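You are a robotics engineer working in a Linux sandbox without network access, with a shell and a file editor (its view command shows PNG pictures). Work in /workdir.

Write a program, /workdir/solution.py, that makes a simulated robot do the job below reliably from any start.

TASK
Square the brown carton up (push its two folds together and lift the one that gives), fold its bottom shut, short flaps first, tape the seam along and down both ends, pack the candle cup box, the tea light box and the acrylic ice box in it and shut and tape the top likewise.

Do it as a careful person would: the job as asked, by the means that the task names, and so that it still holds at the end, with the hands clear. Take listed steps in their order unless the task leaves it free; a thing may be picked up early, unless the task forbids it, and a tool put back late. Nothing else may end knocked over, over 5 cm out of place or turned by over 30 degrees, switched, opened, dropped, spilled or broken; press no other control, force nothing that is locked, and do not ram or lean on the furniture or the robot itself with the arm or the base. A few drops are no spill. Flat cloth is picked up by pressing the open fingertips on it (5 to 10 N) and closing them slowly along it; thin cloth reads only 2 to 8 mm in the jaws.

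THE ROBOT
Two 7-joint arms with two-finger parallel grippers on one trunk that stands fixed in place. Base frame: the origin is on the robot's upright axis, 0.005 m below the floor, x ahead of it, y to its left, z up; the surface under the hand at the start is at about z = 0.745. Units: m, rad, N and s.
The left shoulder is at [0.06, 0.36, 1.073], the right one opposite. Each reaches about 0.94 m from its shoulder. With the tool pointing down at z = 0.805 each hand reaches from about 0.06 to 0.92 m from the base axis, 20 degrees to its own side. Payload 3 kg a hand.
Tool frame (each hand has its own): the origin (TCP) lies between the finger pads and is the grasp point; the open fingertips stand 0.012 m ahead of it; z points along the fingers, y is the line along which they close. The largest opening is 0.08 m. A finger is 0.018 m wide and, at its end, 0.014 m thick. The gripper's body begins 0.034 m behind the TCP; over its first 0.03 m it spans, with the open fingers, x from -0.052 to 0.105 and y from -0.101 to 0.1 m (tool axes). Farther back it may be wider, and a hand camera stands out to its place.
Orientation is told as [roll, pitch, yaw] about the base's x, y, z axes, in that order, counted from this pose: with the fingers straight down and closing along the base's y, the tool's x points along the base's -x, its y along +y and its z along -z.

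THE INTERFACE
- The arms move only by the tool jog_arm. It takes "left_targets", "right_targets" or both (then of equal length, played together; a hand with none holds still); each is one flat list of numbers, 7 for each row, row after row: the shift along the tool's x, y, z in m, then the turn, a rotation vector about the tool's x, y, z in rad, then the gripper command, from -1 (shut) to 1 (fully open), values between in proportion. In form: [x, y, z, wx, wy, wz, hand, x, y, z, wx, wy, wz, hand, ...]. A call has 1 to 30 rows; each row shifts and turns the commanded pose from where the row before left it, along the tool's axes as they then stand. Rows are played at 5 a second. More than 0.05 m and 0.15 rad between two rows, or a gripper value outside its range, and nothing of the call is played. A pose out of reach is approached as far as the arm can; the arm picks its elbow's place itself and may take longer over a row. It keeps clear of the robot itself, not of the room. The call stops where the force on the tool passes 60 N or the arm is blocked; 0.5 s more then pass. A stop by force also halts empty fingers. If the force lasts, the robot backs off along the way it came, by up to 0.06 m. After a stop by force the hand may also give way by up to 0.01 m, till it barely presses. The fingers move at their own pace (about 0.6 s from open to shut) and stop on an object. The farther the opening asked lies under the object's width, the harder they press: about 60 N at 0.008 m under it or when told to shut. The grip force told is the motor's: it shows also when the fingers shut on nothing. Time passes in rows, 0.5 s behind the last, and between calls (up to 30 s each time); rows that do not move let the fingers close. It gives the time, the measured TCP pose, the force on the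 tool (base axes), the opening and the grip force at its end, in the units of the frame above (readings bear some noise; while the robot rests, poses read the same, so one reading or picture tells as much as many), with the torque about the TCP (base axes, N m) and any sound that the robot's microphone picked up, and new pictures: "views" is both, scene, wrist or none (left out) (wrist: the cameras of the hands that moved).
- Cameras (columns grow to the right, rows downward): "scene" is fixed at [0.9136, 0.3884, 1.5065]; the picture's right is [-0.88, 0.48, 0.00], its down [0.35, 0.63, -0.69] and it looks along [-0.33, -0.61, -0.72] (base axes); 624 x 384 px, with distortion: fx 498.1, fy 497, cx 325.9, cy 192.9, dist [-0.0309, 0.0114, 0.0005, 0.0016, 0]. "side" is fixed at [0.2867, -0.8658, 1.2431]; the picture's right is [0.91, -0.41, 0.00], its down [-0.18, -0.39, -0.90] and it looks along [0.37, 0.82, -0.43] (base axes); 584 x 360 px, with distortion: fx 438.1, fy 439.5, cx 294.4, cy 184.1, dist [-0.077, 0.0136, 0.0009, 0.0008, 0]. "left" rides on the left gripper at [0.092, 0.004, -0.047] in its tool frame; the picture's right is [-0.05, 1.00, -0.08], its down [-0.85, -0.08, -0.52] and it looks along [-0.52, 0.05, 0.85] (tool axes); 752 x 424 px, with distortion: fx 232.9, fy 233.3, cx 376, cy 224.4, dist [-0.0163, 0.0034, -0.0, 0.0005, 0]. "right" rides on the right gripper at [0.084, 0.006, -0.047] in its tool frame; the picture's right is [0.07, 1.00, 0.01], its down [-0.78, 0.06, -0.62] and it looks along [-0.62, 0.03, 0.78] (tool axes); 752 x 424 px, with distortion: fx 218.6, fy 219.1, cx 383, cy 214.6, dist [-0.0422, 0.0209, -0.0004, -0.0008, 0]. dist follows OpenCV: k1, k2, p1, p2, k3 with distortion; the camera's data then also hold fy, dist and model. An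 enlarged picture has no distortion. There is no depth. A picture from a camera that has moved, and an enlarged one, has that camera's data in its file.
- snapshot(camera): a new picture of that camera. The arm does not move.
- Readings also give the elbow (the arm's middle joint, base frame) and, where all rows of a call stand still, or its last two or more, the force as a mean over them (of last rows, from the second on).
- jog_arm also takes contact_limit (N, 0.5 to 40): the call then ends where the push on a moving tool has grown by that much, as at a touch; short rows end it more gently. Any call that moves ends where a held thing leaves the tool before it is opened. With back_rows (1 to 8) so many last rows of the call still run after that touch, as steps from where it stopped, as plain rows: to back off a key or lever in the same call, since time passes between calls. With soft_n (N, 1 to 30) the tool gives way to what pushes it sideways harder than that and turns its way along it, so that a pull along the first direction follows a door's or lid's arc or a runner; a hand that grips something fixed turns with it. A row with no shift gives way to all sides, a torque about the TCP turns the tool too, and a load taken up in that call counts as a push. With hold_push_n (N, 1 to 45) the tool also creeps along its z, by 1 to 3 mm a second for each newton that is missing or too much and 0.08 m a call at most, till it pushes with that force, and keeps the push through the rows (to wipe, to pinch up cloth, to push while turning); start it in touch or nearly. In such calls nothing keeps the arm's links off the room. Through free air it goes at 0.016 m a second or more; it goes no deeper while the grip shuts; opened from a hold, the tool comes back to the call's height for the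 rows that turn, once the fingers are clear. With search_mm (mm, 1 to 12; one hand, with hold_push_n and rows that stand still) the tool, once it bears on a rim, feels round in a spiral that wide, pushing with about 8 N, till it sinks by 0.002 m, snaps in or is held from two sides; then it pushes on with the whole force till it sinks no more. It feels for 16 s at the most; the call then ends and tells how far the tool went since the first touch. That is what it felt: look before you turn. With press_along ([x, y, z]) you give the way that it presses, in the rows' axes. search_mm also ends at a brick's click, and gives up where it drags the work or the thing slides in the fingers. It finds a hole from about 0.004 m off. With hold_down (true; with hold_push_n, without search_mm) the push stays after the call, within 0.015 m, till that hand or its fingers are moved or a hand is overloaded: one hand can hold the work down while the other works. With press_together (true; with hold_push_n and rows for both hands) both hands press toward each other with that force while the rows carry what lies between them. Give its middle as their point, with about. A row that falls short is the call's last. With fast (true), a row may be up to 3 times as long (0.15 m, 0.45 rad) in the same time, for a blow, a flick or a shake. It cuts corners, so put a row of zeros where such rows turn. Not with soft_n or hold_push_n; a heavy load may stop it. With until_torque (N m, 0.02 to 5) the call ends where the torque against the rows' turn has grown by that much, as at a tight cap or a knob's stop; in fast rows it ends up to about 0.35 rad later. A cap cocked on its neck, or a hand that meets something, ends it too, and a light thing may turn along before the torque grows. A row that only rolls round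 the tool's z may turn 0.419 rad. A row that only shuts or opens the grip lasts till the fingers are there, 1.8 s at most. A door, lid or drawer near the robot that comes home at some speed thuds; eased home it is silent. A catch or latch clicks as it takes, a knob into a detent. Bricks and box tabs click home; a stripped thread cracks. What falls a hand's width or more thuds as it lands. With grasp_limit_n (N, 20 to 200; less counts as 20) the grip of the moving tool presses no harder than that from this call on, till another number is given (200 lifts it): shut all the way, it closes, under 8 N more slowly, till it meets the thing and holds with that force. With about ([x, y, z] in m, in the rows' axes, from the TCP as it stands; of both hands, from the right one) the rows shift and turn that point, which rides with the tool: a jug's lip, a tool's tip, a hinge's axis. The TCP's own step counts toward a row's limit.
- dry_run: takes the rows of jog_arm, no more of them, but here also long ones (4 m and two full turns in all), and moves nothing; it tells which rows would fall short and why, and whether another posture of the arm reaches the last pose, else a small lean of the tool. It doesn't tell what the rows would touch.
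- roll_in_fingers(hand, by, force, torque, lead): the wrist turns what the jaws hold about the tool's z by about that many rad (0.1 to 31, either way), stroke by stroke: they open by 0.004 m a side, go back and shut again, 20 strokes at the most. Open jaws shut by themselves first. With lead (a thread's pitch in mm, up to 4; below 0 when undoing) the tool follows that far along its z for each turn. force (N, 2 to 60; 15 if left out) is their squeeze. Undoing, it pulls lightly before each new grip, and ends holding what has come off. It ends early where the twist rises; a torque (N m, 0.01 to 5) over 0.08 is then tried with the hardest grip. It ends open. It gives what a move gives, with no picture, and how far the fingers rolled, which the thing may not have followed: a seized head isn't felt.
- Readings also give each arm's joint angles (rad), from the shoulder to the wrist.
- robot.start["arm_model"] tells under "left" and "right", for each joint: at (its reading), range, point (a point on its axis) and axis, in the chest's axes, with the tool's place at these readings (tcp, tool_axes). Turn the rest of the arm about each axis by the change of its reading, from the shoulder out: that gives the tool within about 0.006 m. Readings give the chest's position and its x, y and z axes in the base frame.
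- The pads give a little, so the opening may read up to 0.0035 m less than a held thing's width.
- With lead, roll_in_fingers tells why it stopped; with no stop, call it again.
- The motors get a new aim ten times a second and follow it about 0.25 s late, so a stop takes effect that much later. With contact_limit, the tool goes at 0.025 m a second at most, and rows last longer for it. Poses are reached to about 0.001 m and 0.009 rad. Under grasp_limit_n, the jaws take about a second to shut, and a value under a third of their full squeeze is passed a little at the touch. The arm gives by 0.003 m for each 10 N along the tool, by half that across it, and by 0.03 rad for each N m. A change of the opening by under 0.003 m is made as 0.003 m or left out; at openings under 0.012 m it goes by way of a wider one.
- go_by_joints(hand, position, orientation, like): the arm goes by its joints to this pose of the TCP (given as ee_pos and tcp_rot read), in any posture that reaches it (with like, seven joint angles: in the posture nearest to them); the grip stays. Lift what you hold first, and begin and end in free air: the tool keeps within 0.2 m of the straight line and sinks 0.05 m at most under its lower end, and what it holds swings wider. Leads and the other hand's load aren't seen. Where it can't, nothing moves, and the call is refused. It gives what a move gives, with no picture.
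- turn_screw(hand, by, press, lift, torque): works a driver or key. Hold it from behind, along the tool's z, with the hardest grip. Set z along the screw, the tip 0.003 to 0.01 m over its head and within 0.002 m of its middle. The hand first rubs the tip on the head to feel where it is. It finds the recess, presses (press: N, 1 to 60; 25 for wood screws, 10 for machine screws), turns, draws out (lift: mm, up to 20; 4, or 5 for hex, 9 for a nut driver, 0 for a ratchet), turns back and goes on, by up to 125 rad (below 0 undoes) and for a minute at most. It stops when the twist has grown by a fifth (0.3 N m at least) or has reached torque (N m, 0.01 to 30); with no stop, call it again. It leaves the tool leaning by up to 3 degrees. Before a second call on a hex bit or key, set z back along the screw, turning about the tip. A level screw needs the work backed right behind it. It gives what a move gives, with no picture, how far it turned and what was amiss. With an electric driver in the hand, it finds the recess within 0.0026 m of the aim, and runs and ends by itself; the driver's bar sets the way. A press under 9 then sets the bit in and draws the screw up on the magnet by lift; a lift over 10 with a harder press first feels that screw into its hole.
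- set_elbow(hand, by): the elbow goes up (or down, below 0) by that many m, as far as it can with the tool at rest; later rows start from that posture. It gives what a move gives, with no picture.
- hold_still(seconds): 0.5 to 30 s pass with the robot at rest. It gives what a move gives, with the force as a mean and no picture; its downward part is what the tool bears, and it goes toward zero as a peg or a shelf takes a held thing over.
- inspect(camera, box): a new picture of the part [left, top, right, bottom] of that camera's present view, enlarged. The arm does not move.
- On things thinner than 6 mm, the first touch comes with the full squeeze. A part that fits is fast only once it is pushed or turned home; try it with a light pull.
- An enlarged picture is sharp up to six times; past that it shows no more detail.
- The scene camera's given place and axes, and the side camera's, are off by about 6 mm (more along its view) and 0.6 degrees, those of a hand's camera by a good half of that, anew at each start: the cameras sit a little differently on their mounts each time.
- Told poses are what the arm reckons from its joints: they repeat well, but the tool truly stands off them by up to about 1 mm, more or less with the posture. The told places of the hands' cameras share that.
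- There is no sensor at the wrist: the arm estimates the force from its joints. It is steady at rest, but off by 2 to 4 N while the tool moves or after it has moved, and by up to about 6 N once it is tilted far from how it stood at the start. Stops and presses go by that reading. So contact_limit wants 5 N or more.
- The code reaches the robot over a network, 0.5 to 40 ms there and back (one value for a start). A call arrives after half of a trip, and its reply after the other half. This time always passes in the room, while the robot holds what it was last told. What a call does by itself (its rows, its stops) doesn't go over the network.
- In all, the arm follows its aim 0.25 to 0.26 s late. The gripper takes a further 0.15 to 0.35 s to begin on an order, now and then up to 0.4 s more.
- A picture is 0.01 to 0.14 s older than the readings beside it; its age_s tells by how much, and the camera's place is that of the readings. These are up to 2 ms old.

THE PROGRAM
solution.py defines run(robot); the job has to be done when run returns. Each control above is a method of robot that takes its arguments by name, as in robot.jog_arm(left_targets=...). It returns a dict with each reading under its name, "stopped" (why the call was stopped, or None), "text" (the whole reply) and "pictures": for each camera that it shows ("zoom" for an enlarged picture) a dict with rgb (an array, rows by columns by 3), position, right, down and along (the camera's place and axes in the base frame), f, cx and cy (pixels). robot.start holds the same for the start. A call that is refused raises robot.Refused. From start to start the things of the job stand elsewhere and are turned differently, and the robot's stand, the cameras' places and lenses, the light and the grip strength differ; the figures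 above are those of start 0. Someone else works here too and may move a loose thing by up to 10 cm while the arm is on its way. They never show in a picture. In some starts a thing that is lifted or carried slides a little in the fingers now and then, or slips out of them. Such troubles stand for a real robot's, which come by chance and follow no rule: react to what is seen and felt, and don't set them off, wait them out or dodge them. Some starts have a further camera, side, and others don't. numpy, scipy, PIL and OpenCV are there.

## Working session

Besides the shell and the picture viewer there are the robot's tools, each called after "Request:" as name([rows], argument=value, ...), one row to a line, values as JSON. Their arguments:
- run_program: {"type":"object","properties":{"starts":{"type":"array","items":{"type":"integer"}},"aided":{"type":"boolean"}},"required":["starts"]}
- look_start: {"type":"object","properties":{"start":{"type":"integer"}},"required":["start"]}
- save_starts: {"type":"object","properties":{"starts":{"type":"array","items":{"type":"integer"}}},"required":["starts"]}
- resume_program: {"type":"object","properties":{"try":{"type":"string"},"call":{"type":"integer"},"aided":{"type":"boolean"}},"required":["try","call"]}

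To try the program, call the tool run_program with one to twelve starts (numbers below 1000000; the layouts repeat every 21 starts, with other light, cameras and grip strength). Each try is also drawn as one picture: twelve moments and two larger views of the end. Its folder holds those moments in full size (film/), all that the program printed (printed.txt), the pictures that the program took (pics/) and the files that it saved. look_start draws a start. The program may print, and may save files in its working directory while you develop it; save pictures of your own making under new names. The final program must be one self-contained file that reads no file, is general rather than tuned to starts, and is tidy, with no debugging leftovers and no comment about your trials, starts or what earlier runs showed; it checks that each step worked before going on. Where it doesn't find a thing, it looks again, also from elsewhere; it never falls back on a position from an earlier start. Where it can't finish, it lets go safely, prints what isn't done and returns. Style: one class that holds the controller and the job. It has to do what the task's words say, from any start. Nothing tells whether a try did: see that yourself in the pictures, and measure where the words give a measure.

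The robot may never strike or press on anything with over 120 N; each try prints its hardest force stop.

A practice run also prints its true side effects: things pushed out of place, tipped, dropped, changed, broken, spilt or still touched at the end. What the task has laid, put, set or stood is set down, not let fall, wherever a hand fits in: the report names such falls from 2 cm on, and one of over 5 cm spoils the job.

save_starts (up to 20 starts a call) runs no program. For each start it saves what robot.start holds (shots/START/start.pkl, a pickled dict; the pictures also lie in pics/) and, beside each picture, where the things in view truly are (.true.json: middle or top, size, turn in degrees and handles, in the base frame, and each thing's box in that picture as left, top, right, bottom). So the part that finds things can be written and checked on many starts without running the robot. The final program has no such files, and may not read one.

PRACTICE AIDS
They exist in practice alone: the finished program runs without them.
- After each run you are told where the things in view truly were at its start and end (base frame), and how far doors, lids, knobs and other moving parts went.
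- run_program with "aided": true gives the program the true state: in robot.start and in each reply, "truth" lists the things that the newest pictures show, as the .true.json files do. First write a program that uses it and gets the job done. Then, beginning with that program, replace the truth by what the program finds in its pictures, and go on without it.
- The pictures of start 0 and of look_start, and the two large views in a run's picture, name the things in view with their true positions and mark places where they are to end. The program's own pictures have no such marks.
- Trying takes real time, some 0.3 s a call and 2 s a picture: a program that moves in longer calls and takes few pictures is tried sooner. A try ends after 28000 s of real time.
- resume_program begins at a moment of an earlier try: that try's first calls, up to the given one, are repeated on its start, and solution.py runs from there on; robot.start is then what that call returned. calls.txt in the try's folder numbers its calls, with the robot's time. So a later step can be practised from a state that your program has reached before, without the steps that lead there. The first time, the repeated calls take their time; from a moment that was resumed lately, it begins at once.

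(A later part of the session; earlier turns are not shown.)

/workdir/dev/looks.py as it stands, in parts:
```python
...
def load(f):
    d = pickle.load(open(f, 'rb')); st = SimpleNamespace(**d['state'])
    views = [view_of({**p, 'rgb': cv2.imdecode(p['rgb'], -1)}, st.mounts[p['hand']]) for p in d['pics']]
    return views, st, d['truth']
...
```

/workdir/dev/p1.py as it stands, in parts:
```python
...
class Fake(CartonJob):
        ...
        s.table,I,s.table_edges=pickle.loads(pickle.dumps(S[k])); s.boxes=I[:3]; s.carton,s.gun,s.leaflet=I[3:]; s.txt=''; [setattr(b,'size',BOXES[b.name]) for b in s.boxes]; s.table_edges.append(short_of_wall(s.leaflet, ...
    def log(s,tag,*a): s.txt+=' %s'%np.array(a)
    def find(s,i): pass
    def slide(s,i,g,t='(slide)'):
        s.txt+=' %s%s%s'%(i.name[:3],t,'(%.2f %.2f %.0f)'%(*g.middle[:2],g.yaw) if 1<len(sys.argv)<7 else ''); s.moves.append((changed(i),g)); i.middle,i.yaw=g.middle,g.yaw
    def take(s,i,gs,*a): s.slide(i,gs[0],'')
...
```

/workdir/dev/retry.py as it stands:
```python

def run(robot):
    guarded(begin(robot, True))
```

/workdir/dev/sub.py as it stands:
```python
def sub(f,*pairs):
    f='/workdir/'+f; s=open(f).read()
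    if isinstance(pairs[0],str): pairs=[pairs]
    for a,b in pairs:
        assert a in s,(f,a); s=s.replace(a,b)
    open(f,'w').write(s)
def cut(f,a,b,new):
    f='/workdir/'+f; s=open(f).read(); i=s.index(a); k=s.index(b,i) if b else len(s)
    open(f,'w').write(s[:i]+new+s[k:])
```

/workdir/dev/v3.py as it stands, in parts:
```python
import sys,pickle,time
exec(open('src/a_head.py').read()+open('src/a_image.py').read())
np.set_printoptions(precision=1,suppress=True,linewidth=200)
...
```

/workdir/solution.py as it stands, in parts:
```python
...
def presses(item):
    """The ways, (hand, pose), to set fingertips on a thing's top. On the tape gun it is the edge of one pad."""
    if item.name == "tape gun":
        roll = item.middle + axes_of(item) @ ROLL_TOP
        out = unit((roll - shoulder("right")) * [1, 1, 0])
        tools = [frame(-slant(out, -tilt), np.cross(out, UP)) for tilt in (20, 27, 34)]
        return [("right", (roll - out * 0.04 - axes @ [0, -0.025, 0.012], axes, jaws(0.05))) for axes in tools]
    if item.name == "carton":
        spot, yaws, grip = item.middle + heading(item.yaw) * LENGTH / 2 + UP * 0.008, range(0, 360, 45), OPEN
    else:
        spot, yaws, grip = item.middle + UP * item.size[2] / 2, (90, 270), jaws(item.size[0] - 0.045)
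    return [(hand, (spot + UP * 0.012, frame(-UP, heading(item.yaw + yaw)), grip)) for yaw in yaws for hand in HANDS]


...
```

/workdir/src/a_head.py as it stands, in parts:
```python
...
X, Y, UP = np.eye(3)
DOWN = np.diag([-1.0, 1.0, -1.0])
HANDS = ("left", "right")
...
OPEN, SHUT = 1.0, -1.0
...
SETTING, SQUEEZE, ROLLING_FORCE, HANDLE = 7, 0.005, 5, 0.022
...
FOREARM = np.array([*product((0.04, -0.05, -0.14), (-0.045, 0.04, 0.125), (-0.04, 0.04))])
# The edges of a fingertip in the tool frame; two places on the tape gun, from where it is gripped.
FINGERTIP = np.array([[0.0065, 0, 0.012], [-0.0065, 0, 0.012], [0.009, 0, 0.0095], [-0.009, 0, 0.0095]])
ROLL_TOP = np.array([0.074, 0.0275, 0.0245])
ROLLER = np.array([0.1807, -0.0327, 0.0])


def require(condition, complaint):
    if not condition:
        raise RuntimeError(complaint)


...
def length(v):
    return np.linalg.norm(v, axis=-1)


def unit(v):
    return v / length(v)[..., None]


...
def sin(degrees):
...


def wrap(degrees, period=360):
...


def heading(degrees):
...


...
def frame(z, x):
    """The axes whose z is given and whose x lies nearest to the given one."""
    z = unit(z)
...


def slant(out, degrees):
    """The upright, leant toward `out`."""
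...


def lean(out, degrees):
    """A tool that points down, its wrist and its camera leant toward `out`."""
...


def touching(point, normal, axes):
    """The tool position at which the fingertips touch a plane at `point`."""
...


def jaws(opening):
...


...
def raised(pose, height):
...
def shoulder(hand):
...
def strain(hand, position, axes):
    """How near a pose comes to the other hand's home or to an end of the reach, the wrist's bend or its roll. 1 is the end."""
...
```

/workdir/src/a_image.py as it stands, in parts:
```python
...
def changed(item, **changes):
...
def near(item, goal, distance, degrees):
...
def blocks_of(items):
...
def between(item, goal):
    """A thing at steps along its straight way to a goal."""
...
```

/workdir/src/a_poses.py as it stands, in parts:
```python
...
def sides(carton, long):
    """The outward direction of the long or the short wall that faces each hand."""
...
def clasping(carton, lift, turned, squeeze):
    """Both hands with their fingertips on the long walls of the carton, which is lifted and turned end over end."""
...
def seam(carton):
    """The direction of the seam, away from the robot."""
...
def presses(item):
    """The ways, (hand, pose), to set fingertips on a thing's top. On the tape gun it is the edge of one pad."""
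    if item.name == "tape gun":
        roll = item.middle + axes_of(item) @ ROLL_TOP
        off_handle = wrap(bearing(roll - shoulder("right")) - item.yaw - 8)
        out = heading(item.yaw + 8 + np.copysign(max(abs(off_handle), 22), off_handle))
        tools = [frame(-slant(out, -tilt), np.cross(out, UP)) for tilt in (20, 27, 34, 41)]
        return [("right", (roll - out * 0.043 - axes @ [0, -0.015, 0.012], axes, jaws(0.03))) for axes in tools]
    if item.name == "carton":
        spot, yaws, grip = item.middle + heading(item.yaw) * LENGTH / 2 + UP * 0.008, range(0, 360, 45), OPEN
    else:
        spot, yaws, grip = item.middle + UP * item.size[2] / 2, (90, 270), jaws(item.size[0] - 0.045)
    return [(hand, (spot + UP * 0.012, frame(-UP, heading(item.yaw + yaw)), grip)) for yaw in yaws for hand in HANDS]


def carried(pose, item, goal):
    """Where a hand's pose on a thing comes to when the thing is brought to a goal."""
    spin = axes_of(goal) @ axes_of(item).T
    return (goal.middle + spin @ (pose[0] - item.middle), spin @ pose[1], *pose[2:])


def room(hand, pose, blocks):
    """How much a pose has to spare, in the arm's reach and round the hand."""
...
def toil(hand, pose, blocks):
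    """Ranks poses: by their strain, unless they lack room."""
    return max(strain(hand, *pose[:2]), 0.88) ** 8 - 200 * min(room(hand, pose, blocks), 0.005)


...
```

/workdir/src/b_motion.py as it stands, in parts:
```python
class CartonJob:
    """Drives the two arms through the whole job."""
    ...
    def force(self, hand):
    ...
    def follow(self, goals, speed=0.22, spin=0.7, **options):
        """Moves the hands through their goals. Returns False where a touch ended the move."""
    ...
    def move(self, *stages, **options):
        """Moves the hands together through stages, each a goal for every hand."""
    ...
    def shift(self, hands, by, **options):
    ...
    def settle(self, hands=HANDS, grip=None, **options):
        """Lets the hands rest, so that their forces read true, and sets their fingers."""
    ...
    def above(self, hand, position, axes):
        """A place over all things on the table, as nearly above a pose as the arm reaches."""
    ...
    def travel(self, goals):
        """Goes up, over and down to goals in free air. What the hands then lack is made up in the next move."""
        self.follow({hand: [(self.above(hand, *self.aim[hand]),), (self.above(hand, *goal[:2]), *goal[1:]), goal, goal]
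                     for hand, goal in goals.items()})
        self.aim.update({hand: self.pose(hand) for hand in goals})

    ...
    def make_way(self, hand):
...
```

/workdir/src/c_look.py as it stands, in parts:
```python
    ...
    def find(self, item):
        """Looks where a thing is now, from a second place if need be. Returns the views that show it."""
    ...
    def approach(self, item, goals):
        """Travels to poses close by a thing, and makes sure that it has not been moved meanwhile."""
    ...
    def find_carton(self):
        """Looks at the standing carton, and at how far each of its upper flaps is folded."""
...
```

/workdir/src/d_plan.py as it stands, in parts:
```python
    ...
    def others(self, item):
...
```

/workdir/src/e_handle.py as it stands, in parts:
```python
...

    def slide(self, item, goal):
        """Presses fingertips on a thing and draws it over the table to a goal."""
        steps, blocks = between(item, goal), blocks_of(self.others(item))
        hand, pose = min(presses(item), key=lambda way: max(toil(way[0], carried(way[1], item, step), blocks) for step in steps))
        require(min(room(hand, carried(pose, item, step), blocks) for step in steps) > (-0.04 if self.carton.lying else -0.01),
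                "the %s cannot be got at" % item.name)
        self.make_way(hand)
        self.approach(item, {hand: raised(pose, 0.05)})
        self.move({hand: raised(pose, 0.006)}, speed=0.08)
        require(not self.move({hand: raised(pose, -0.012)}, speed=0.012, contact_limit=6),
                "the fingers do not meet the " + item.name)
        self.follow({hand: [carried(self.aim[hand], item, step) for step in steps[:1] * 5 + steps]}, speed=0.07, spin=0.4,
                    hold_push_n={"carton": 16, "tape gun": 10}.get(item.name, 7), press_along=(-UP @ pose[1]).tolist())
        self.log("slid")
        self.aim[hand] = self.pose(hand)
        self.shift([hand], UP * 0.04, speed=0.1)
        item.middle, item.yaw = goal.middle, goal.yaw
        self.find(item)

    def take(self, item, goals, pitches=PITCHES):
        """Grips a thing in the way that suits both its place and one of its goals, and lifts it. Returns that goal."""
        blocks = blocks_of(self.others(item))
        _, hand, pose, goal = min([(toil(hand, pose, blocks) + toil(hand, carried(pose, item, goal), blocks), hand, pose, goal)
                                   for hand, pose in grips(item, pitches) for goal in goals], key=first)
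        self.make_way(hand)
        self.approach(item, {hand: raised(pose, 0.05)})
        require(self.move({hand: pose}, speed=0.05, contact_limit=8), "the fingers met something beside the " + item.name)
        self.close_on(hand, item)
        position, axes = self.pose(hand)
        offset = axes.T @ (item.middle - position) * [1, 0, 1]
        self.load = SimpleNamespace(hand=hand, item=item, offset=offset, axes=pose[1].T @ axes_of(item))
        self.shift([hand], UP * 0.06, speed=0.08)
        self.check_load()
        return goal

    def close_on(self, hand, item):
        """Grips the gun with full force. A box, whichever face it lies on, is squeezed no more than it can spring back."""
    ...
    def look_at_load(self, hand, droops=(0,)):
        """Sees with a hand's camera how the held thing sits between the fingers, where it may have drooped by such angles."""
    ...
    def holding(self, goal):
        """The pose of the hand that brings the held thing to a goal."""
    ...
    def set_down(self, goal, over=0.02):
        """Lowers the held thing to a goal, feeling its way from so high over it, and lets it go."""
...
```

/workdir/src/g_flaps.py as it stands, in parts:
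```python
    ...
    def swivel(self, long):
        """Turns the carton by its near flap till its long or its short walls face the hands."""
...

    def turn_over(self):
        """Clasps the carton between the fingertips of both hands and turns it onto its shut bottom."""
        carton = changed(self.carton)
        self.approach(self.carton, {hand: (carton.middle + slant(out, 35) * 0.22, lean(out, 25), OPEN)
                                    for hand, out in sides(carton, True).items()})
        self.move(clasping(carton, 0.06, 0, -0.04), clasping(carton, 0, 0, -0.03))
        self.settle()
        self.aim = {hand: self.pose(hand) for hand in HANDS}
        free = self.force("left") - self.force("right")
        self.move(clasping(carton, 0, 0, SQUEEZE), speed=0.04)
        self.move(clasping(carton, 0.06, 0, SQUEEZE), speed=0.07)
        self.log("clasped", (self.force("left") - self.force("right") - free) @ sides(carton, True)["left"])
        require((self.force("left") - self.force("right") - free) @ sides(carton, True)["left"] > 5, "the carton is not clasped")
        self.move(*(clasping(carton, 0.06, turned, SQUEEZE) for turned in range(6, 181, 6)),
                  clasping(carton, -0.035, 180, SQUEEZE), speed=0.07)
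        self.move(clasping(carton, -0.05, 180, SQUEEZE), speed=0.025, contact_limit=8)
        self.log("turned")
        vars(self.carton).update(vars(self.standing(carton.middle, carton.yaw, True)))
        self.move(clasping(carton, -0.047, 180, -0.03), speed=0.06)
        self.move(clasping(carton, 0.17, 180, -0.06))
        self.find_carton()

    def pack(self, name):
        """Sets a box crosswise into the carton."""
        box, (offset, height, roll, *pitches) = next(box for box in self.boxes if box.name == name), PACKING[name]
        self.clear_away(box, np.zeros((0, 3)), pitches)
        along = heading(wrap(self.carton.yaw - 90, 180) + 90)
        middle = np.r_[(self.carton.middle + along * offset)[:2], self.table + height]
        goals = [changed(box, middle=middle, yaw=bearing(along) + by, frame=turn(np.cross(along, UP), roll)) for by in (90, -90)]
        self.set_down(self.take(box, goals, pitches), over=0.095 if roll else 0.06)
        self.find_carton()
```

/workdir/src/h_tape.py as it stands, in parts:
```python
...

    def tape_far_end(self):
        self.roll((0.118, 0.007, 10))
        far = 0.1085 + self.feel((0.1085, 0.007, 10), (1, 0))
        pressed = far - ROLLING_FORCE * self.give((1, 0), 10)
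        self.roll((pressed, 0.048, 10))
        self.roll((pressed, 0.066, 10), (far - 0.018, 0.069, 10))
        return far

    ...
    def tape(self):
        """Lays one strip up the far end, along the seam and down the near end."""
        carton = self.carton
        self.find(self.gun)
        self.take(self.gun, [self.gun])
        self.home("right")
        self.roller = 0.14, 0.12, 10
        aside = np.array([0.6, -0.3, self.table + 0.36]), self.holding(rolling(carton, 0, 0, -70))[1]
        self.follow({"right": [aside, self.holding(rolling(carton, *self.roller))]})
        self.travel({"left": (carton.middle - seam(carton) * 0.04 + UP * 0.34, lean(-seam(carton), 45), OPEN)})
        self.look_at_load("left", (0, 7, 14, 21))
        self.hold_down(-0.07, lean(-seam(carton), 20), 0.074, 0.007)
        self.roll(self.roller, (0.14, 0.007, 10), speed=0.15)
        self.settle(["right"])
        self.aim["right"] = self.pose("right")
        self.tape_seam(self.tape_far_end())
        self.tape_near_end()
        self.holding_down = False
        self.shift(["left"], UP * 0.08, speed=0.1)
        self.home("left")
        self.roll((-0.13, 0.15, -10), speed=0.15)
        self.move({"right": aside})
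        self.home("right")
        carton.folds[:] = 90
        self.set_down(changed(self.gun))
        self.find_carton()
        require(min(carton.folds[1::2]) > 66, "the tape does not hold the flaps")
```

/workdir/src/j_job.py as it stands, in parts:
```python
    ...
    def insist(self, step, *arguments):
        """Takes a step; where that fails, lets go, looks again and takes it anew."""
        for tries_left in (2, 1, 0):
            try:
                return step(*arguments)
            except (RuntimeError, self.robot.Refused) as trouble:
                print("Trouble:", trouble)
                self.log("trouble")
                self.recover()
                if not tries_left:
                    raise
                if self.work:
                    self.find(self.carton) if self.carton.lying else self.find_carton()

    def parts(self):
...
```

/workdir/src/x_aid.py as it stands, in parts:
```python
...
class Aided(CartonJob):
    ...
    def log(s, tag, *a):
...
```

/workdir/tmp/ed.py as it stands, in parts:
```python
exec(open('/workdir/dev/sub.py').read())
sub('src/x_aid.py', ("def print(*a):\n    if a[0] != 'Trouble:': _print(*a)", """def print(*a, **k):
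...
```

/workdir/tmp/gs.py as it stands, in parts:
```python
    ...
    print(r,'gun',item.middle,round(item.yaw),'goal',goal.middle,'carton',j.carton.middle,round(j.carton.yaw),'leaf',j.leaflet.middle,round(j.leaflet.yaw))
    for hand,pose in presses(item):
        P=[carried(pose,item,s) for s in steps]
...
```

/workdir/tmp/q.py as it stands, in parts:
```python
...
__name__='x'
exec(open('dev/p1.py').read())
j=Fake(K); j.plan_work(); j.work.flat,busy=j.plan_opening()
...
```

```bash
cd /workdir && cat > tmp/e.py <<'E'
exec(open('/workdir/dev/sub.py').read())
sub('src/a_head.py',('two places on the tape gun','three places on the tape gun'),('ROLLER = np.array([0.1807, -0.0327, 0.0])\n','ROLLER = np.array([0.1807, -0.0327, 0.0])\nSIDE_PLATE = np.array([0.14, -0.01, -0.029])\n'))
sub('src/h_tape.py',('''        self.travel({"left": (carton.middle - seam(carton) * 0.04 + UP * 0.34, lean(-seam(carton), 45), OPEN)})
        self.look_at_load("left", (0, 7, 14, 21))
''','''        self.straighten_gun()
'''),
('''    def tape_far_end(self):''','''    def straighten_gun(self):
        """The left hand looks at the hanging gun, and pushes it straight where it has drooped in the right one's fingers."""
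        load, ahead, (position, axes) = self.load, seam(self.carton), self.aim["right"]
        for _ in range(3):
            self.travel({"left": (self.carton.middle - ahead * 0.04 + UP * 0.34, lean(-ahead, 45), OPEN)})
            self.look_at_load("left", (0, 7, 14, 21))
            if load.axes[2, 0] < sin(2.5):
                return
            load.axes, tool = DOWN, lean(-axes[:, 2], 70)
            pose = touching(position + axes @ (load.offset + DOWN @ SIDE_PLATE - UP * 0.005), axes[:, 2], tool), tool, jaws(0.014)
            before, away = ((pose[0] + axes[:, 2] * distance, *pose[1:]) for distance in (0.08, 0.16))
            self.follow({"left": [raised(away, 0.1), before]})
            self.follow({"left": [pose] * 3}, speed=0.04)
            self.log("straightened")
            self.follow({"left": [before, raised(away, 0.1)]})
        raise RuntimeError("the tape gun does not sit straight")

    def tape_far_end(self):'''.replace('lean(-axes[:, 2], 70)','lean(axes[:, 2], 70)')))
sub('src/g_flaps.py',
('''    def turn_over(self):
        """Clasps the carton between the fingertips of both hands and turns it onto its shut bottom."""
        carton = changed(self.carton)
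        self.approach(self.carton, {hand: (carton.middle + slant(out, 35) * 0.22, lean(out, 25), OPEN)
                                    for hand, out in sides(carton, True).items()})
        self.move(clasping(carton, 0.06, 0, -0.04), clasping(carton, 0, 0, -0.03))
        self.settle()
        self.aim = {hand: self.pose(hand) for hand in HANDS}
        free = self.force("left") - self.force("right")
        self.move(clasping(carton, 0, 0, SQUEEZE), speed=0.04)
        self.move(clasping(carton, 0.06, 0, SQUEEZE), speed=0.07)
        self.log("clasped", (self.force("left") - self.force("right") - free) @ sides(carton, True)["left"])
        require((self.force("left") - self.force("right") - free) @ sides(carton, True)["left"] > 5, "the carton is not clasped")
''','''    def clasp(self, turned, height, lift):
        """Takes the carton between the fingertips of both hands, and lifts it."""
        carton, outs = self.carton, sides(self.carton, True)
        self.approach(carton, {hand: (carton.middle + slant(out, 35) * 0.22, lean(out, 25), OPEN) for hand, out in outs.items()})
        self.move(*(clasping(carton, height + over, turned, -away) for over, away in ((0.17, 0.06), (0.06, 0.04), (0, 0.03))))
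        self.settle()
        self.aim = {hand: self.pose(hand) for hand in HANDS}
        free = self.force("left") - self.force("right")
        self.move(clasping(carton, height, turned, SQUEEZE), speed=0.04)
        self.move(clasping(carton, height + lift, turned, SQUEEZE), speed=0.07)
        self.log("clasped", (self.force("left") - self.force("right") - free) @ outs["left"])
        require((self.force("left") - self.force("right") - free) @ outs["left"] > 5, "the carton is not clasped")

    def bring_back(self):
        """Finds the carton, and returns it to its place if it is squared and has been shifted."""
        carton = self.carton
        if carton.lying:
            return self.find(carton)
        self.find_carton()
        long = abs(wrap(carton.yaw, 180)) < 45
        goal = changed(carton, middle=self.work.place + UP * carton.middle[2], yaw=carton.yaw + wrap(self.work.yaws[long] - carton.yaw, 180))
        if not self.squared or near(carton, goal, 0.012, 4):
            return
        if min(carton.folds) < 20:
            return self.swivel(long)
        self.clasp(180, 0.02, 0.015)
        self.move(*(clasping(step, 0.035, 180, SQUEEZE) for step in between(carton, goal)), clasping(goal, 0.021, 180, SQUEEZE),
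                  clasping(goal, 0.021, 180, -0.03), speed=0.05, spin=0.3)
        self.move(clasping(goal, 0.19, 180, -0.06))
        vars(carton).update(vars(goal))
        self.find_carton()

    def turn_over(self):
        """Turns the carton between both hands onto its shut bottom."""
        carton = changed(self.carton)
        self.clasp(0, 0, 0.06)
'''),
('''        self.set_down(self.take(box, goals, pitches), over=0.095 if roll else 0.06)
''','''        goal, over = self.take(box, goals, pitches), 0.095 if roll else 0.06
        self.approach(self.carton, {self.load.hand: raised(self.holding(goal), over + 0.04)})
        self.set_down(goal, over)
'''))
sub('src/b_motion.py','''        self.follow({hand: [(self.above(hand, *self.aim[hand]),), (self.above(hand, *goal[:2]), *goal[1:]), goal, goal]
                     for hand, goal in goals.items()})
''','''        ways = {hand: [(self.above(hand, *self.aim[hand]),), (self.above(hand, *goal[:2]), *goal[1:]), goal, goal]
                for hand, goal in goals.items()}
        there = all(length(goal[0] - self.aim[hand][0]) < 0.005 for hand, goal in goals.items())
        self.follow({hand: way[2 * there:] for hand, way in ways.items()})
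''')
sub('src/j_job.py',('''            try:
                return step(*arguments)
''','''            try:
                if self.work and tries_left < 2:
                    self.bring_back()
                return step(*arguments)
'''),('''                if self.work:
                    self.find(self.carton) if self.carton.lying else self.find_carton()
''',''))
E
python3 tmp/e.py; cat dev/smoke.py | head -50; OMP_NUM_THREADS=1 python3 dev/smoke.py 15 | tail -5; python3 tmp/gs.py | cut -c1-100
```

```text
"""Runs solution.py against a kinematic stub (no physics, vision stubbed, checks off) to catch plain coding errors."""
import os, sys, pickle, glob
os.chdir('/workdir'); G = {'__name__': '__main__'}
S = pickle.load(open('data/scenes.pkl', 'rb'))[int((sys.argv + [4])[1])]; start = pickle.load(open(glob.glob('shots/*/start.pkl')[0], 'rb'))
exec(compile(open('solution.py').read(), 'solution.py', 'exec'))
os.makedirs('tmp/smoke', exist_ok=True); os.chdir('tmp/smoke'); os.system('rm -f *')
class Stub:
    class Refused(Exception): pass
    def __init__(s): s.start = {k: v for k, v in start.items() if k != 'truth'}; s.o = dict(s.start, stopped=None, text='snap'); s.n = 0
    def jog_arm(s, **k):
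        s.o = o = dict(s.o); s.n += 1
        for h in HANDS:
            rows = np.reshape(k.get(h + '_targets', []), (-1, 7)); assert len(rows) <= 30
            p, R = np.array(o[h + '_ee_pos']), Rotation.from_euler('xyz', o[h + '_tcp_rot']).as_matrix() @ DOWN
            for r in rows:
                assert length(r[:3]) <= 0.05 and length(r[3:6]) <= 0.15 and abs(r[6]) <= 1, r
                p, R = p + R @ r[:3], R @ Rotation.from_rotvec(r[3:6]).as_matrix()
            o[h + '_ee_pos'], o[h + '_tcp_rot'] = p, Rotation.from_matrix(R @ DOWN).as_euler('xyz')
        return o
    def __getattr__(s, k): return lambda **kw: s.o
def require(c, t): pass
_locate = locate
def locate(views, item, *a, **k):
    if item.name == 'leaflet': vars(item).update(vars(S[1][5]))
    return 0.9
def fit(*a, **k): return 0.9
def line_support(*a): return 0.1
def table_edges(*a): return list(S[2])
def seen_fold(v, c, i): return c.folds[i]
def make_out(s, views):
    s.table = S[0]; s.boxes = [laid(b, s.table)[0] for b in S[1][:3]]; s.carton, s.gun = S[1][3:5]; return []
CartonJob.make_out = make_out; _tt = CartonJob.touch_table
CartonJob.touch_table = lambda s, t: (_tt(s, t), S[0])[1]
CartonJob.feel = lambda s, place, normal: (s.roll(place), 0.0)[1]
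CartonJob.look = lambda s, hands=HANDS: (s.settle(hands), [])[1]
r = Stub(); run(r); print(r.n, 'calls'); os.system('grep -A30 "CRASH\\|TROUBLE" log.txt 2>/dev/null | tail -12 | cut -c1-200')
The carton is packed, shut and taped.
449 calls
075_start6 gun [ 0.935 -0.44   0.762] 85 goal [ 0.815 -0.4    0.762] carton [ 0.62  -0.119  0.736] -
   reach 0.06688953485905576 {'leafle': 0.152, 'carton': -0.026, 'candle': 0.217, 'tea li': 0.061, '
   reach 0.08199572257855772 {'leafle': 0.156, 'carton': -0.041, 'candle': 0.245, 'tea li': 0.054, '
   reach 0.0867137213789464 {'leafle': 0.161, 'carton': -0.027, 'candle': 0.259, 'tea li': 0.046, 'a
   reach 0.03667995917220307 {'leafle': 0.159, 'carton': -0.039, 'candle': 0.249, 'tea li': 0.038, '
075_start7 gun [ 0.942 -0.626  0.776] 62 goal [ 0.782 -0.586  0.776] carton [ 0.645 -0.247  0.75 ] -
   reach 0.012369223603727933 {'leafle': 0.224, 'carton': -0.017, 'candle': 0.434, 'tea li': 0.148, 
   reach 0.02839505024805004 {'leafle': 0.234, 'carton': -0.033, 'candle': 0.436, 'tea li': 0.167, '
   reach 0.04018402887746974 {'leafle': 0.243, 'carton': -0.027, 'candle': 0.438, 'tea li': 0.144, '
   reach 0.047075102377223316 {'leafle': 0.249, 'carton': -0.035, 'candle': 0.439, 'tea li': 0.153, 
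075_start8 gun [ 1.018 -0.36   0.764] 85 goal [ 0.828 -0.43   0.764] carton [ 0.609 -0.139  0.738] -
   reach -0.017895807875950444 {'leafle': 0.162, 'carton': -0.019, 'candle': 0.362, 'tea li': 0.091,
   reach -0.0021158433054498105 {'leafle': 0.171, 'carton': -0.034, 'candle': 0.362, 'tea li': 0.094
   reach 0.009445865960957615 {'leafle': 0.18, 'carton': -0.027, 'candle': 0.37, 'tea li': 0.086, 'a
   reach 0.016404276837098646 {'leafle': 0.186, 'carton': -0.036, 'candle': 0.368, 'tea li': 0.079, 
075_start9 gun [ 0.97  -0.526  0.764] 86 goal [ 0.81  -0.536  0.764] carton [ 0.606 -0.224  0.739] -
   reach 0.02912294623599464 {'leafle': 0.225, 'carton': -0.014, 'candle': 0.058, 'tea li': 0.32, 'a
   reach 0.04461569413673816 {'leafle': 0.234, 'carton': -0.029, 'candle': 0.062, 'tea li': 0.331, '
   reach 0.05578775973042729 {'leafle': 0.242, 'carton': -0.027, 'candle': 0.065, 'tea li': 0.34, 'a
   reach 0.03702460893783061 {'leafle': 0.248, 'carton': -0.031, 'candle': 0.063, 'tea li': 0.372, '
075_start15 gun [ 0.941 -0.507  0.773] 6 goal [ 0.801 -0.437  0.773] carton [ 0.575 -0.14   0.747] -
   reach -0.03429139665984855 {'leafle': 0.193, 'carton': 0.017, 'candle': 0.057, 'tea li': 0.309, '
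   reach -0.01810947406993652 {'leafle': 0.202, 'carton': 0.01, 'candle': 0.054, 'tea li': 0.305, 'a
   reach -0.0060769498111137455 {'leafle': 0.212, 'carton': 0.009, 'candle': 0.054, 'tea li': 0.311,
   reach 0.0014146793597116603 {'leafle': 0.218, 'carton': -0.004, 'candle': 0.054, 'tea li': 0.337,
075_start10 gun [ 0.921 -0.046  0.76 ] 66 goal [ 0.761 -0.066  0.76 ] carton [0.578 0.101 0.735] 123
   reach -0.02841756966477015 {'leafle': 0.227, 'carton': 0.009, 'candle': 0.298, 'tea li': 0.358, '
   reach -0.012701181663533546 {'leafle': 0.236, 'carton': 0.008, 'candle': 0.296, 'tea li': 0.359, 
   reach -0.0011948824370646004 {'leafle': 0.246, 'carton': 0.007, 'candle': 0.304, 'tea li': 0.364,
   reach 0.005721734877738709 {'leafle': 0.252, 'carton': 0.004, 'candle': 0.305, 'tea li': 0.369, '
075_start12 gun [ 0.91  -0.506  0.773] 69 goal [ 0.78  -0.496  0.773] carton [ 0.651 -0.108  0.748] 
   reach 0.06952302325582856 {'leafle': 0.194, 'carton': 0.02, 'candle': 0.136, 'tea li': 0.261, 'ac
   reach 0.08508936054057045 {'leafle': 0.204, 'carton': 0.02, 'candle': 0.15, 'tea li': 0.266, 'acr
   reach 0.08339112946845709 {'leafle': 0.215, 'carton': 0.02, 'candle': 0.144, 'tea li': 0.278, 'ac
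   reach 0.0327841412770074 {'leafle': 0.22, 'carton': 0.021, 'candle': 0.143, 'tea li': 0.274, 'acr
```

```bash
cd /workdir && cat > tmp/e.py <<'E'
exec(open('/workdir/dev/sub.py').read())
cut('src/a_poses.py','        off_handle = wrap','    if item.name == "carton":\n        spot','''        out = unit((roll - shoulder("right")) * [1, 1, 0])
        tools = [frame(-slant(out, -tilt), np.cross(out, UP)) for tilt in (20, 27, 33, 38)]
        return [("right", (roll - out * 0.043 - axes @ [0, -0.025, 0.012], axes, jaws(0.05))) for axes in tools]
''')
sub('src/a_poses.py','''def carried(pose''','''def tows(item):
    """The ways, (hand, pose), to grip a thing by the end of its handle, if it has one."""
    back = -heading(item.yaw)
    return [("right", (item.middle + back * 0.095 + UP * 0.001, lean(back, tilt), jaws(0.055)))
            for tilt in (0, 12, 24) if item.name == "tape gun"]


def carried(pose''')
cut('src/e_handle.py','    def slide(self','    def take(self','''    def tow(self, hand, pose, item, steps):
        require(self.move({hand: pose}, speed=0.05, contact_limit=8), "the fingers met something beside the " + item.name)
        self.close_on(hand, item)
        self.follow({hand: [carried(pose[:2], item, step) for step in steps]}, speed=0.07, spin=0.4)
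        self.settle([hand], pose[2])

    def drag(self, hand, pose, item, steps):
        self.move({hand: raised(pose, 0.006)}, speed=0.08)
        require(not self.move({hand: raised(pose, -0.012)}, speed=0.012, contact_limit=6),
                "the fingers do not meet the " + item.name)
        self.follow({hand: [carried(self.aim[hand], item, step) for step in steps[:1] * 5 + steps]}, speed=0.07, spin=0.4,
                    hold_push_n={"carton": 16, "tape gun": 10}.get(item.name, 7), press_along=(-UP @ pose[1]).tolist())
        self.aim[hand] = self.pose(hand)

    def slide(self, item, goal):
        """Draws a thing over the table to a goal, by its handle or under the pressing fingertips."""
        steps, blocks = between(item, goal), blocks_of(self.others(item))
        hand, pose, draw = min([(*way, self.tow) for way in tows(item)] + [(*way, self.drag) for way in presses(item)],
                               key=lambda way: max(toil(way[0], carried(way[1], item, step), blocks) for step in steps))
        least = min(room(hand, carried(pose, item, step), blocks) for step in steps)
        require(least > (-0.04 if self.carton.lying else -0.01), "the %s cannot be got at" % item.name)
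        self.make_way(hand)
        self.approach(item, {hand: raised(pose, 0.05)})
        draw(hand, pose, item, steps)
        self.log("slid")
        self.shift([hand], UP * 0.04, speed=0.1)
        item.middle, item.yaw = goal.middle, goal.yaw
        self.find(item)

''')
sub('src/a_poses.py','''    """Ranks poses: by their strain, unless they lack room."""
    return max(strain(hand, *pose[:2]), 0.88) ** 8 - 200 * min(room(hand, pose, blocks), 0.005)''','''    """Ranks poses: by their strain, unless they lack reach or room."""
    effort = max(strain(hand, *pose[:2]), 0.88)
    return effort ** 8 + 1000 * max(effort - 0.985, 0) - 200 * min(room(hand, pose, blocks), 0.005)''')
E
python3 tmp/e.py; sed -i 's/for hand,pose in presses(item):/ways=tows(item)+presses(item); B=blocks_of(j.others(item)); k=int(np.argmin([max(toil(w[0],carried(w[1],item,s),B) for s in steps) for w in ways])); print("way",k,end="")\n    for hand,pose in [ways[k]]:/' tmp/gs.py; python3 tmp/gs.py | grep way | cut -c1-150; dev/mk.sh dev/retry.py; OMP_NUM_THREADS=1 python3 dev/smoke.py 15 | tail -5
```

```text
way 3   reach 0.07552170746106013 {'leafle': 0.151, 'carton': -0.029, 'candle': 0.211, 'tea li': 0.058, 'acryli': 0.247}
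way 3   reach 0.021170972049359135 {'leafle': 0.228, 'carton': -0.021, 'candle': 0.435, 'tea li': 0.157, 'acryli': 0.214}
way 5   reach 0.015024418673865097 {'leafle': 0.181, 'carton': -0.025, 'candle': 0.367, 'tea li': 0.084, 'acryli': 0.289}
way 3   reach 0.03782539897598339 {'leafle': 0.229, 'carton': -0.017, 'candle': 0.065, 'tea li': 0.317, 'acryli': 0.211}
way 1   reach 0.032012726890720246 {'leafle': 0.273, 'carton': 0.0, 'candle': 0.015, 'tea li': 0.345, 'acryli': 0.205}
way 6   reach 0.009397740202448397 {'leafle': 0.251, 'carton': -0.008, 'candle': 0.303, 'tea li': 0.367, 'acryli': 0.265}
way 4   reach 0.09289883689421796 {'leafle': 0.209, 'carton': 0.02, 'candle': 0.141, 'tea li': 0.262, 'acryli': 0.343}
The carton is packed, shut and taped.
454 calls
```

```bash
cd /workdir && python3 - <<'E'
exec(open('/workdir/dev/sub.py').read())
sub('dev/p1.py',("    def slide(s,i,g,t='(slide)'):\n","    make_way=approach=tow=drag=shift=lambda s,*a,**k: None\n    def slide(s,i,g,t='(slide)'):\n        if t: CartonJob.slide(s,changed(i),g)\n"),("def log(s,tag,*a): s.txt+=' %s'%np.array(a)","def log(s,tag,*a): pass"))
E
(OMP_NUM_THREADS=1 python3 dev/p1.py > tmp/p1.txt 2>&1 &) ; echo started
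```

```text
started
```

Request:
run_program(starts=[3,12,15,6,7,8], aided=true)

```text
start 3: the program ran to its end; ended at 1250 s after 516 calls; force stops 0; side effects: none; picture: runs/076_start3/film.png
truly, at the start (base frame, m): brown carton middle [0.666, -0.001, 0.737], turned -74.0 degrees; candle cup box middle [0.448, 0.035, 0.756], turned -32.0 degrees; brown carton inside top [0.623, -0.014, 0.806], turned -74.0 degrees; tea light box middle [0.461, 0.11, 0.754], turned -38.0 degrees; acrylic ice box middle [0.575, 0.15, 0.755], turned -140.0 degrees; brown carton back bottom flap middle [0.622, -0.155, 0.746], turned to 0.0 degrees (shut 90.0, open 0.0); brown carton right bottom flap middle [0.634, -0.18, 0.739], turned to -0.0 degrees (shut 90.0, open 0.0); brown carton back wall middle [0.704, -0.131, 0.746], turned to 178.0 degrees (shut 90.0, open 0.0); brown carton right wall middle [0.712, -0.157, 0.739], turned to 2.0 degrees (shut 90.0, open 0.0); brown carton front bottom flap middle [0.584, -0.025, 0.737], turned to 0.0 degrees (shut 90.0, open 0.0); brown carton back top flap middle [0.785, -0.106, 0.746], turned to 0.0 degrees (shut 90.0, open 0.0); brown carton right top flap middle [0.79, -0.134, 0.739], turned to -0.0 degrees (shut 90.0, open 0.0); brown carton left bottom flap middle [0.58, 0.002, 0.743], turned to 0.0 degrees (shut 90.0, open 0.0); brown carton left wall middle [0.658, 0.025, 0.743], turned to 2.0 degrees (shut 90.0, open 0.0); red tape gun middle [0.831, -0.341, 0.764], turned 7.0 degrees; brown carton front top flap middle [0.747, 0.023, 0.737], turned to 0.0 degrees (shut 90.0, open 0.0)
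truly, at the end (base frame, m): brown carton middle [0.567, -0.086, 0.788], turned -179.0 degrees; door lever middle [0.745, 0.785, 1.016], turned to -0.0 degrees (shut 0.0, open 40.0)
truly, parts that move: brown carton back bottom flap turns from 90 (shut) to 0 (open) degrees: 0 at the start, -13.3 to 90.3 on the way, 90 at the end; brown carton right bottom flap turns from 90 (shut) to 0 (open) degrees: -0 at the start, -26.5 to 116.1 on the way, 89.7 at the end; brown carton back wall turns from 90 (shut) to 0 (open) degrees: 178 at the start, 45 to 178 on the way, 91.3 at the end; brown carton right wall turns from 90 (shut) to 0 (open) degrees: 2 at the start, 2 to 135 on the way, 88.7 at the end; brown carton front bottom flap turns from 90 (shut) to 0 (open) degrees: 0 at the start, -0.1 to 90.3 on the way, 90 at the end; brown carton back top flap turns from 90 (shut) to 0 (open) degrees: 0 at the start, -54.1 to 90 on the way, 90 at the end; brown carton right top flap turns from 90 (shut) to 0 (open) degrees: -0 at the start, -53.9 to 90.5 on the way, 89.7 at the end; brown carton left bottom flap turns from 90 (shut) to 0 (open) degrees: 0 at the start, -22.5 to 118.5 on the way, 89.7 at the end
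The carton is packed, shut and taped.

start 12: the program ran to its end; ended at 1328 s after 543 calls; force stops 0; side effects: none; picture: runs/076_start12/film.png
truly, at the start (base frame, m): brown carton middle [0.694, -0.22, 0.746], turned -44.0 degrees; candle cup box middle [0.433, -0.109, 0.765], turned 149.0 degrees; brown carton inside top [0.663, -0.252, 0.815], turned -44.0 degrees; tea light box middle [0.492, 0.027, 0.763], turned 38.0 degrees; acrylic ice box middle [0.564, -0.039, 0.764], turned -26.0 degrees; brown carton left bottom flap middle [0.618, -0.259, 0.752], turned to 0.0 degrees (shut 90.0, open 0.0); brown carton front bottom flap middle [0.635, -0.281, 0.746], turned to 0.0 degrees (shut 90.0, open 0.0); brown carton left wall middle [0.674, -0.201, 0.752], turned to 2.0 degrees (shut 90.0, open 0.0); brown carton left top flap middle [0.731, -0.143, 0.752], turned to 0.0 degrees (shut 90.0, open 0.0); brown carton back bottom flap middle [0.731, -0.375, 0.755], turned to 0.0 degrees (shut 90.0, open 0.0); brown carton front top flap middle [0.754, -0.159, 0.746], turned to 0.0 degrees (shut 90.0, open 0.0)
truly, at the end (base frame, m): brown carton middle [0.594, -0.104, 0.797], turned -180.0 degrees; door middle [0.647, 0.879, 1.003], turned to 0.0 degrees (shut 0.0, open 100.0)
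truly, parts that move: brown carton left bottom flap turns from 90 (shut) to 0 (open) degrees: 0 at the start, -23.5 to 115.1 on the way, 89.7 at the end; brown carton front bottom flap turns from 90 (shut) to 0 (open) degrees: 0 at the start, -0.2 to 90.3 on the way, 90 at the end; brown carton left wall turns from 90 (shut) to 0 (open) degrees: 2 at the start, 2 to 134.9 on the way, 88.7 at the end; brown carton left top flap turns from 90 (shut) to 0 (open) degrees: 0 at the start, -53.3 to 90 on the way, 89.7 at the end; brown carton back bottom flap turns from 90 (shut) to 0 (open) degrees: 0 at the start, -12.7 to 90.3 on the way, 90 at the end; brown carton front top flap turns from 90 (shut) to 0 (open) degrees: 0 at the start, -53.2 to 90.3 on the way, 89.8 at the end; brown carton back wall turns from 90 (shut) to 0 (open) degrees: 178 at the start, 45.1 to 178 on the way, 91.3 at the end; brown carton right bottom flap turns from 90 (shut) to 0 (open) degrees: -0 at the start, -26.1 to 114.8 on the way, 89.7 at the end
The carton is packed, shut and taped.

start 15: the program ran to its end; ended at 597 s after 227 calls; force stops 0; side effects: none; picture: runs/076_start15/film.png
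truly, at the start (base frame, m): brown carton middle [0.671, -0.304, 0.746], turned -30.0 degrees; candle cup box middle [0.533, -0.148, 0.765], turned 15.0 degrees; brown carton inside top [0.649, -0.342, 0.815], turned -30.0 degrees; tea light box middle [0.604, 0.04, 0.763], turned -58.0 degrees; acrylic ice box middle [0.772, -0.041, 0.764], turned 49.0 degrees; brown carton left bottom flap middle [0.607, -0.36, 0.752], turned to 0.0 degrees (shut 90.0, open 0.0); brown carton front bottom flap middle [0.629, -0.377, 0.746], turned to 0.0 degrees (shut 90.0, open 0.0); brown carton left wall middle [0.647, -0.29, 0.752], turned to 2.0 degrees (shut 90.0, open 0.0); brown carton back bottom flap middle [0.746, -0.445, 0.755], turned to 0.0 degrees (shut 90.0, open 0.0)
truly, at the end (base frame, m): brown carton middle [0.595, -0.01, 0.863], turned -180.0 degrees; candle cup box middle [0.801, -0.627, 0.765], turned -15.0 degrees; brown carton inside top [0.595, -0.08, 0.908], turned -180.0 degrees; tea light box middle [0.753, 0.206, 0.763], turned 32.0 degrees; acrylic ice box middle [0.772, -0.041, 0.764], turned 49.0 degrees; door middle [0.687, 0.851, 1.003], turned to 0.0 degrees (shut 0.0, open 100.0); door lever middle [0.852, 0.614, 1.025], turned to -0.0 degrees (shut 0.0, open 40.0)
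truly, parts that move: brown carton left bottom flap turns from 90 (shut) to 0 (open) degrees: 0 at the start, -25.4 to 113.4 on the way, 87.5 at the end; brown carton front bottom flap turns from 90 (shut) to 0 (open) degrees: 0 at the start, -0.3 to 87.7 on the way, 49.9 at the end; brown carton left wall turns from 90 (shut) to 0 (open) degrees: 2 at the start, 2 to 135 on the way, 88.8 at the end; brown carton back bottom flap turns from 90 (shut) to 0 (open) degrees: 0 at the start, -23.3 to 90.3 on the way, 52.6 at the end; brown carton back wall turns from 90 (shut) to 0 (open) degrees: 178 at the start, 45 to 178 on the way, 91.2 at the end; brown carton left top flap turns from 90 (shut) to 0 (open) degrees: 0 at the start, -1.9 to 0 on the way, -1.3 at the end; brown carton front top flap turns from 90 (shut) to 0 (open) degrees: 0 at the start, 0 to 2.5 on the way, 1.3 at the end; brown carton back top flap turns from 90 (shut) to 0 (open) degrees: 0 at the start, -1 to 0.8 on the way, 0.1 at the end
Stopped (the acrylic ice box cannot be got at). Not done: taping the bottom, and all that follows it.

start 6: the program ran to its end; ended at 593 s after 264 calls; force stops 0; side effects: none; picture: runs/076_start6/film.png
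truly, at the start (base frame, m): brown carton middle [0.605, -0.138, 0.734], turned -36.0 degrees; candle cup box middle [0.533, 0.09, 0.753], turned 37.0 degrees; brown carton inside top [0.579, -0.174, 0.803], turned -36.0 degrees; tea light box middle [0.478, -0.012, 0.751], turned 136.0 degrees; acrylic ice box middle [0.624, 0.16, 0.752], turned 144.0 degrees; brown carton front bottom flap middle [0.555, -0.206, 0.734], turned to 0.0 degrees (shut 90.0, open 0.0); brown carton left bottom flap middle [0.535, -0.187, 0.741], turned to 0.0 degrees (shut 90.0, open 0.0); brown carton back bottom flap middle [0.664, -0.286, 0.743], turned to 0.0 degrees (shut 90.0, open 0.0); brown carton right bottom flap middle [0.689, -0.299, 0.737], turned to -0.0 degrees (shut 90.0, open 0.0); brown carton left wall middle [0.583, -0.121, 0.741], turned to 2.0 degrees (shut 90.0, open 0.0); brown carton left top flap middle [0.631, -0.056, 0.741], turned to 0.0 degrees (shut 90.0, open 0.0); brown carton back wall middle [0.714, -0.217, 0.743], turned to 178.0 degrees (shut 90.0, open 0.0); brown carton front top flap middle [0.655, -0.069, 0.734], turned to 0.0 degrees (shut 90.0, open 0.0); brown carton right wall middle [0.737, -0.233, 0.737], turned to 2.0 degrees (shut 90.0, open 0.0); leaflet middle [0.9, 0.114, 0.865], turned -67.0 degrees; brown carton back top flap middle [0.765, -0.148, 0.743], turned to 0.0 degrees (shut 90.0, open 0.0)
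truly, at the end (base frame, m): brown carton middle [0.6, -0.078, 0.734], turned -135.0 degrees; candle cup box middle [0.309, -0.014, 0.753], turned -54.0 degrees; brown carton inside top [0.568, -0.046, 0.803], turned -135.0 degrees; tea light box middle [0.69, -0.521, 0.751], turned 106.0 degrees; acrylic ice box middle [0.624, 0.16, 0.752], turned 144.0 degrees; door lever middle [0.778, 0.694, 1.013], turned to -0.0 degrees (shut 0.0, open 40.0); door middle [0.614, 0.932, 0.992], turned to 0.0 degrees (shut 0.0, open 100.0)
truly, parts that move: brown carton front bottom flap turns from 90 (shut) to 0 (open) degrees: 0 at the start, 0 to 0.1 on the way, 0.1 at the end; brown carton left bottom flap turns from 90 (shut) to 0 (open) degrees: 0 at the start, 0 to 0 on the way, 0 at the end; brown carton back bottom flap turns from 90 (shut) to 0 (open) degrees: 0 at the start, 0 to 0 on the way, 0 at the end; brown carton right bottom flap turns from 90 (shut) to 0 (open) degrees: -0 at the start, -0 to -0 on the way, -0 at the end; brown carton left wall turns from 90 (shut) to 0 (open) degrees: 2 at the start, 2 to 86.1 on the way, 34.5 at the end; brown carton left top flap turns from 90 (shut) to 0 (open) degrees: 0 at the start, 0 to 0 on the way, 0 at the end; brown carton back wall turns from 90 (shut) to 0 (open) degrees: 178 at the start, 93.9 to 178 on the way, 145.5 at the end; brown carton front top flap turns from 90 (shut) to 0 (open) degrees: 0 at the start, 0 to 0 on the way, 0 at the end
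Stopped (the tape gun stays in the way). Not done: squaring the carton up, and all that follows it.

start 7: the program ran to its end; ended at 345 s after 143 calls; force stops 0; side effects: none; picture: runs/076_start7/film.png
truly, at the start (base frame, m): brown carton middle [0.714, -0.282, 0.748], turned -66.0 degrees; candle cup box middle [0.505, -0.096, 0.767], turned 165.0 degrees; brown carton inside top [0.673, -0.299, 0.817], turned -66.0 degrees; tea light box middle [0.653, -0.095, 0.765], turned -59.0 degrees; acrylic ice box middle [0.788, -0.052, 0.766], turned 101.0 degrees; brown carton front bottom flap middle [0.636, -0.316, 0.748], turned to 0.0 degrees (shut 90.0, open 0.0); brown carton left bottom flap middle [0.628, -0.289, 0.754], turned to 0.0 degrees (shut 90.0, open 0.0); brown carton back bottom flap middle [0.689, -0.439, 0.757], turned to 0.0 degrees (shut 90.0, open 0.0); brown carton right bottom flap middle [0.704, -0.463, 0.751], turned to -0.0 degrees (shut 90.0, open 0.0); brown carton left wall middle [0.703, -0.256, 0.754], turned to 2.0 degrees (shut 90.0, open 0.0); brown carton back wall middle [0.767, -0.405, 0.757], turned to 178.0 degrees (shut 90.0, open 0.0); brown carton right wall middle [0.778, -0.431, 0.751], turned to 2.0 degrees (shut 90.0, open 0.0); brown carton left top flap middle [0.777, -0.224, 0.754], turned to 0.0 degrees (shut 90.0, open 0.0); brown carton front top flap middle [0.792, -0.248, 0.748], turned to 0.0 degrees (shut 90.0, open 0.0); brown carton back top flap middle [0.845, -0.371, 0.757], turned to 0.0 degrees (shut 90.0, open 0.0); brown carton right top flap middle [0.853, -0.398, 0.751], turned to -0.0 degrees (shut 90.0, open 0.0)
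truly, at the end (base frame, m): brown carton middle [0.653, -0.23, 0.748], turned -79.0 degrees; candle cup box middle [0.832, 0.1, 0.767], turned 165.0 degrees; brown carton inside top [0.609, -0.238, 0.817], turned -79.0 degrees; tea light box middle [0.892, -0.17, 0.765], turned -149.0 degrees; acrylic ice box middle [0.788, -0.052, 0.766], turned 101.0 degrees; brown carton back bottom flap middle [0.591, -0.36, 0.82], turned to 0.0 degrees (shut 90.0, open 0.0); brown carton right bottom flap middle [0.602, -0.396, 0.782], turned to -0.0 degrees (shut 90.0, open 0.0); brown carton back wall middle [0.674, -0.344, 0.82], turned to 149.9 degrees (shut 90.0, open 0.0); brown carton right wall middle [0.681, -0.382, 0.782], turned to 30.1 degrees (shut 90.0, open 0.0)
truly, parts that move: brown carton front bottom flap turns from 90 (shut) to 0 (open) degrees: 0 at the start, 0 to 0.2 on the way, 0.2 at the end; brown carton left bottom flap turns from 90 (shut) to 0 (open) degrees: 0 at the start, 0 to 0 on the way, 0 at the end; brown carton back bottom flap turns from 90 (shut) to 0 (open) degrees: 0 at the start, 0 to 0 on the way, 0 at the end; brown carton right bottom flap turns from 90 (shut) to 0 (open) degrees: -0 at the start, -0 to -0 on the way, -0 at the end; brown carton left wall turns from 90 (shut) to 0 (open) degrees: 2 at the start, 2 to 88.2 on the way, 30.1 at the end; brown carton back wall turns from 90 (shut) to 0 (open) degrees: 178 at the start, 91.8 to 178 on the way, 149.9 at the end; brown carton right wall turns from 90 (shut) to 0 (open) degrees: 2 at the start, 2 to 88.2 on the way, 30.1 at the end; brown carton left top flap turns from 90 (shut) to 0 (open) degrees: 0 at the start, 0 to 0 on the way, 0 at the end
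Stopped (the tape gun cannot be got at). Not done: squaring the carton up, and all that follows it.

start 8: the program ran to its end; ended at 1357 s after 551 calls; force stops 0; side effects: none; picture: runs/076_start8/film.png
truly, at the start (base frame, m): brown carton middle [0.636, -0.215, 0.737], turned -44.0 degrees; candle cup box middle [0.482, -0.029, 0.756], turned -85.0 degrees; brown carton inside top [0.605, -0.247, 0.806], turned -44.0 degrees; tea light box middle [0.668, 0.028, 0.754], turned 157.0 degrees; acrylic ice box middle [0.658, 0.187, 0.755], turned -68.0 degrees; leaflet middle [0.952, 0.088, 0.867], turned -39.0 degrees; brown carton back bottom flap middle [0.674, -0.37, 0.745], turned to 0.0 degrees (shut 90.0, open 0.0); brown carton front bottom flap middle [0.577, -0.276, 0.737], turned to 0.0 degrees (shut 90.0, open 0.0); brown carton left bottom flap middle [0.56, -0.254, 0.743], turned to 0.0 degrees (shut 90.0, open 0.0); brown carton right bottom flap middle [0.697, -0.386, 0.739], turned to -0.0 degrees (shut 90.0, open 0.0); brown carton left top flap middle [0.673, -0.137, 0.743], turned to 0.0 degrees (shut 90.0, open 0.0); brown carton back wall middle [0.733, -0.309, 0.745], turned to 178.0 degrees (shut 90.0, open 0.0); brown carton left wall middle [0.616, -0.196, 0.743], turned to 2.0 degrees (shut 90.0, open 0.0); brown carton right wall middle [0.753, -0.328, 0.739], turned to 2.0 degrees (shut 90.0, open 0.0); brown carton front top flap middle [0.695, -0.154, 0.737], turned to 0.0 degrees (shut 90.0, open 0.0); brown carton back top flap middle [0.792, -0.247, 0.745], turned to 0.0 degrees (shut 90.0, open 0.0)
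truly, at the end (base frame, m): brown carton middle [0.533, -0.071, 0.787], turned 180.0 degrees; door lever middle [0.725, 0.751, 1.015], turned to -0.0 degrees (shut 0.0, open 40.0); door middle [0.523, 0.957, 0.994], turned to 0.0 degrees (shut 0.0, open 100.0)
truly, parts that move: brown carton back bottom flap turns from 90 (shut) to 0 (open) degrees: 0 at the start, -27.5 to 90.3 on the way, 90 at the end; brown carton front bottom flap turns from 90 (shut) to 0 (open) degrees: 0 at the start, -0.4 to 90.3 on the way, 90 at the end; brown carton left bottom flap turns from 90 (shut) to 0 (open) degrees: 0 at the start, -23.8 to 117.7 on the way, 89.7 at the end; brown carton right bottom flap turns from 90 (shut) to 0 (open) degrees: -0 at the start, -25.8 to 114.4 on the way, 89.7 at the end; brown carton left top flap turns from 90 (shut) to 0 (open) degrees: 0 at the start, -53.8 to 93.1 on the way, 89.7 at the end; brown carton back wall turns from 90 (shut) to 0 (open) degrees: 178 at the start, 45.9 to 178 on the way, 92 at the end; brown carton left wall turns from 90 (shut) to 0 (open) degrees: 2 at the start, 2 to 134.1 on the way, 88 at the end; brown carton right wall turns from 90 (shut) to 0 (open) degrees: 2 at the start, 2 to 134.1 on the way, 88 at the end
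The carton is packed, shut and taped.
```

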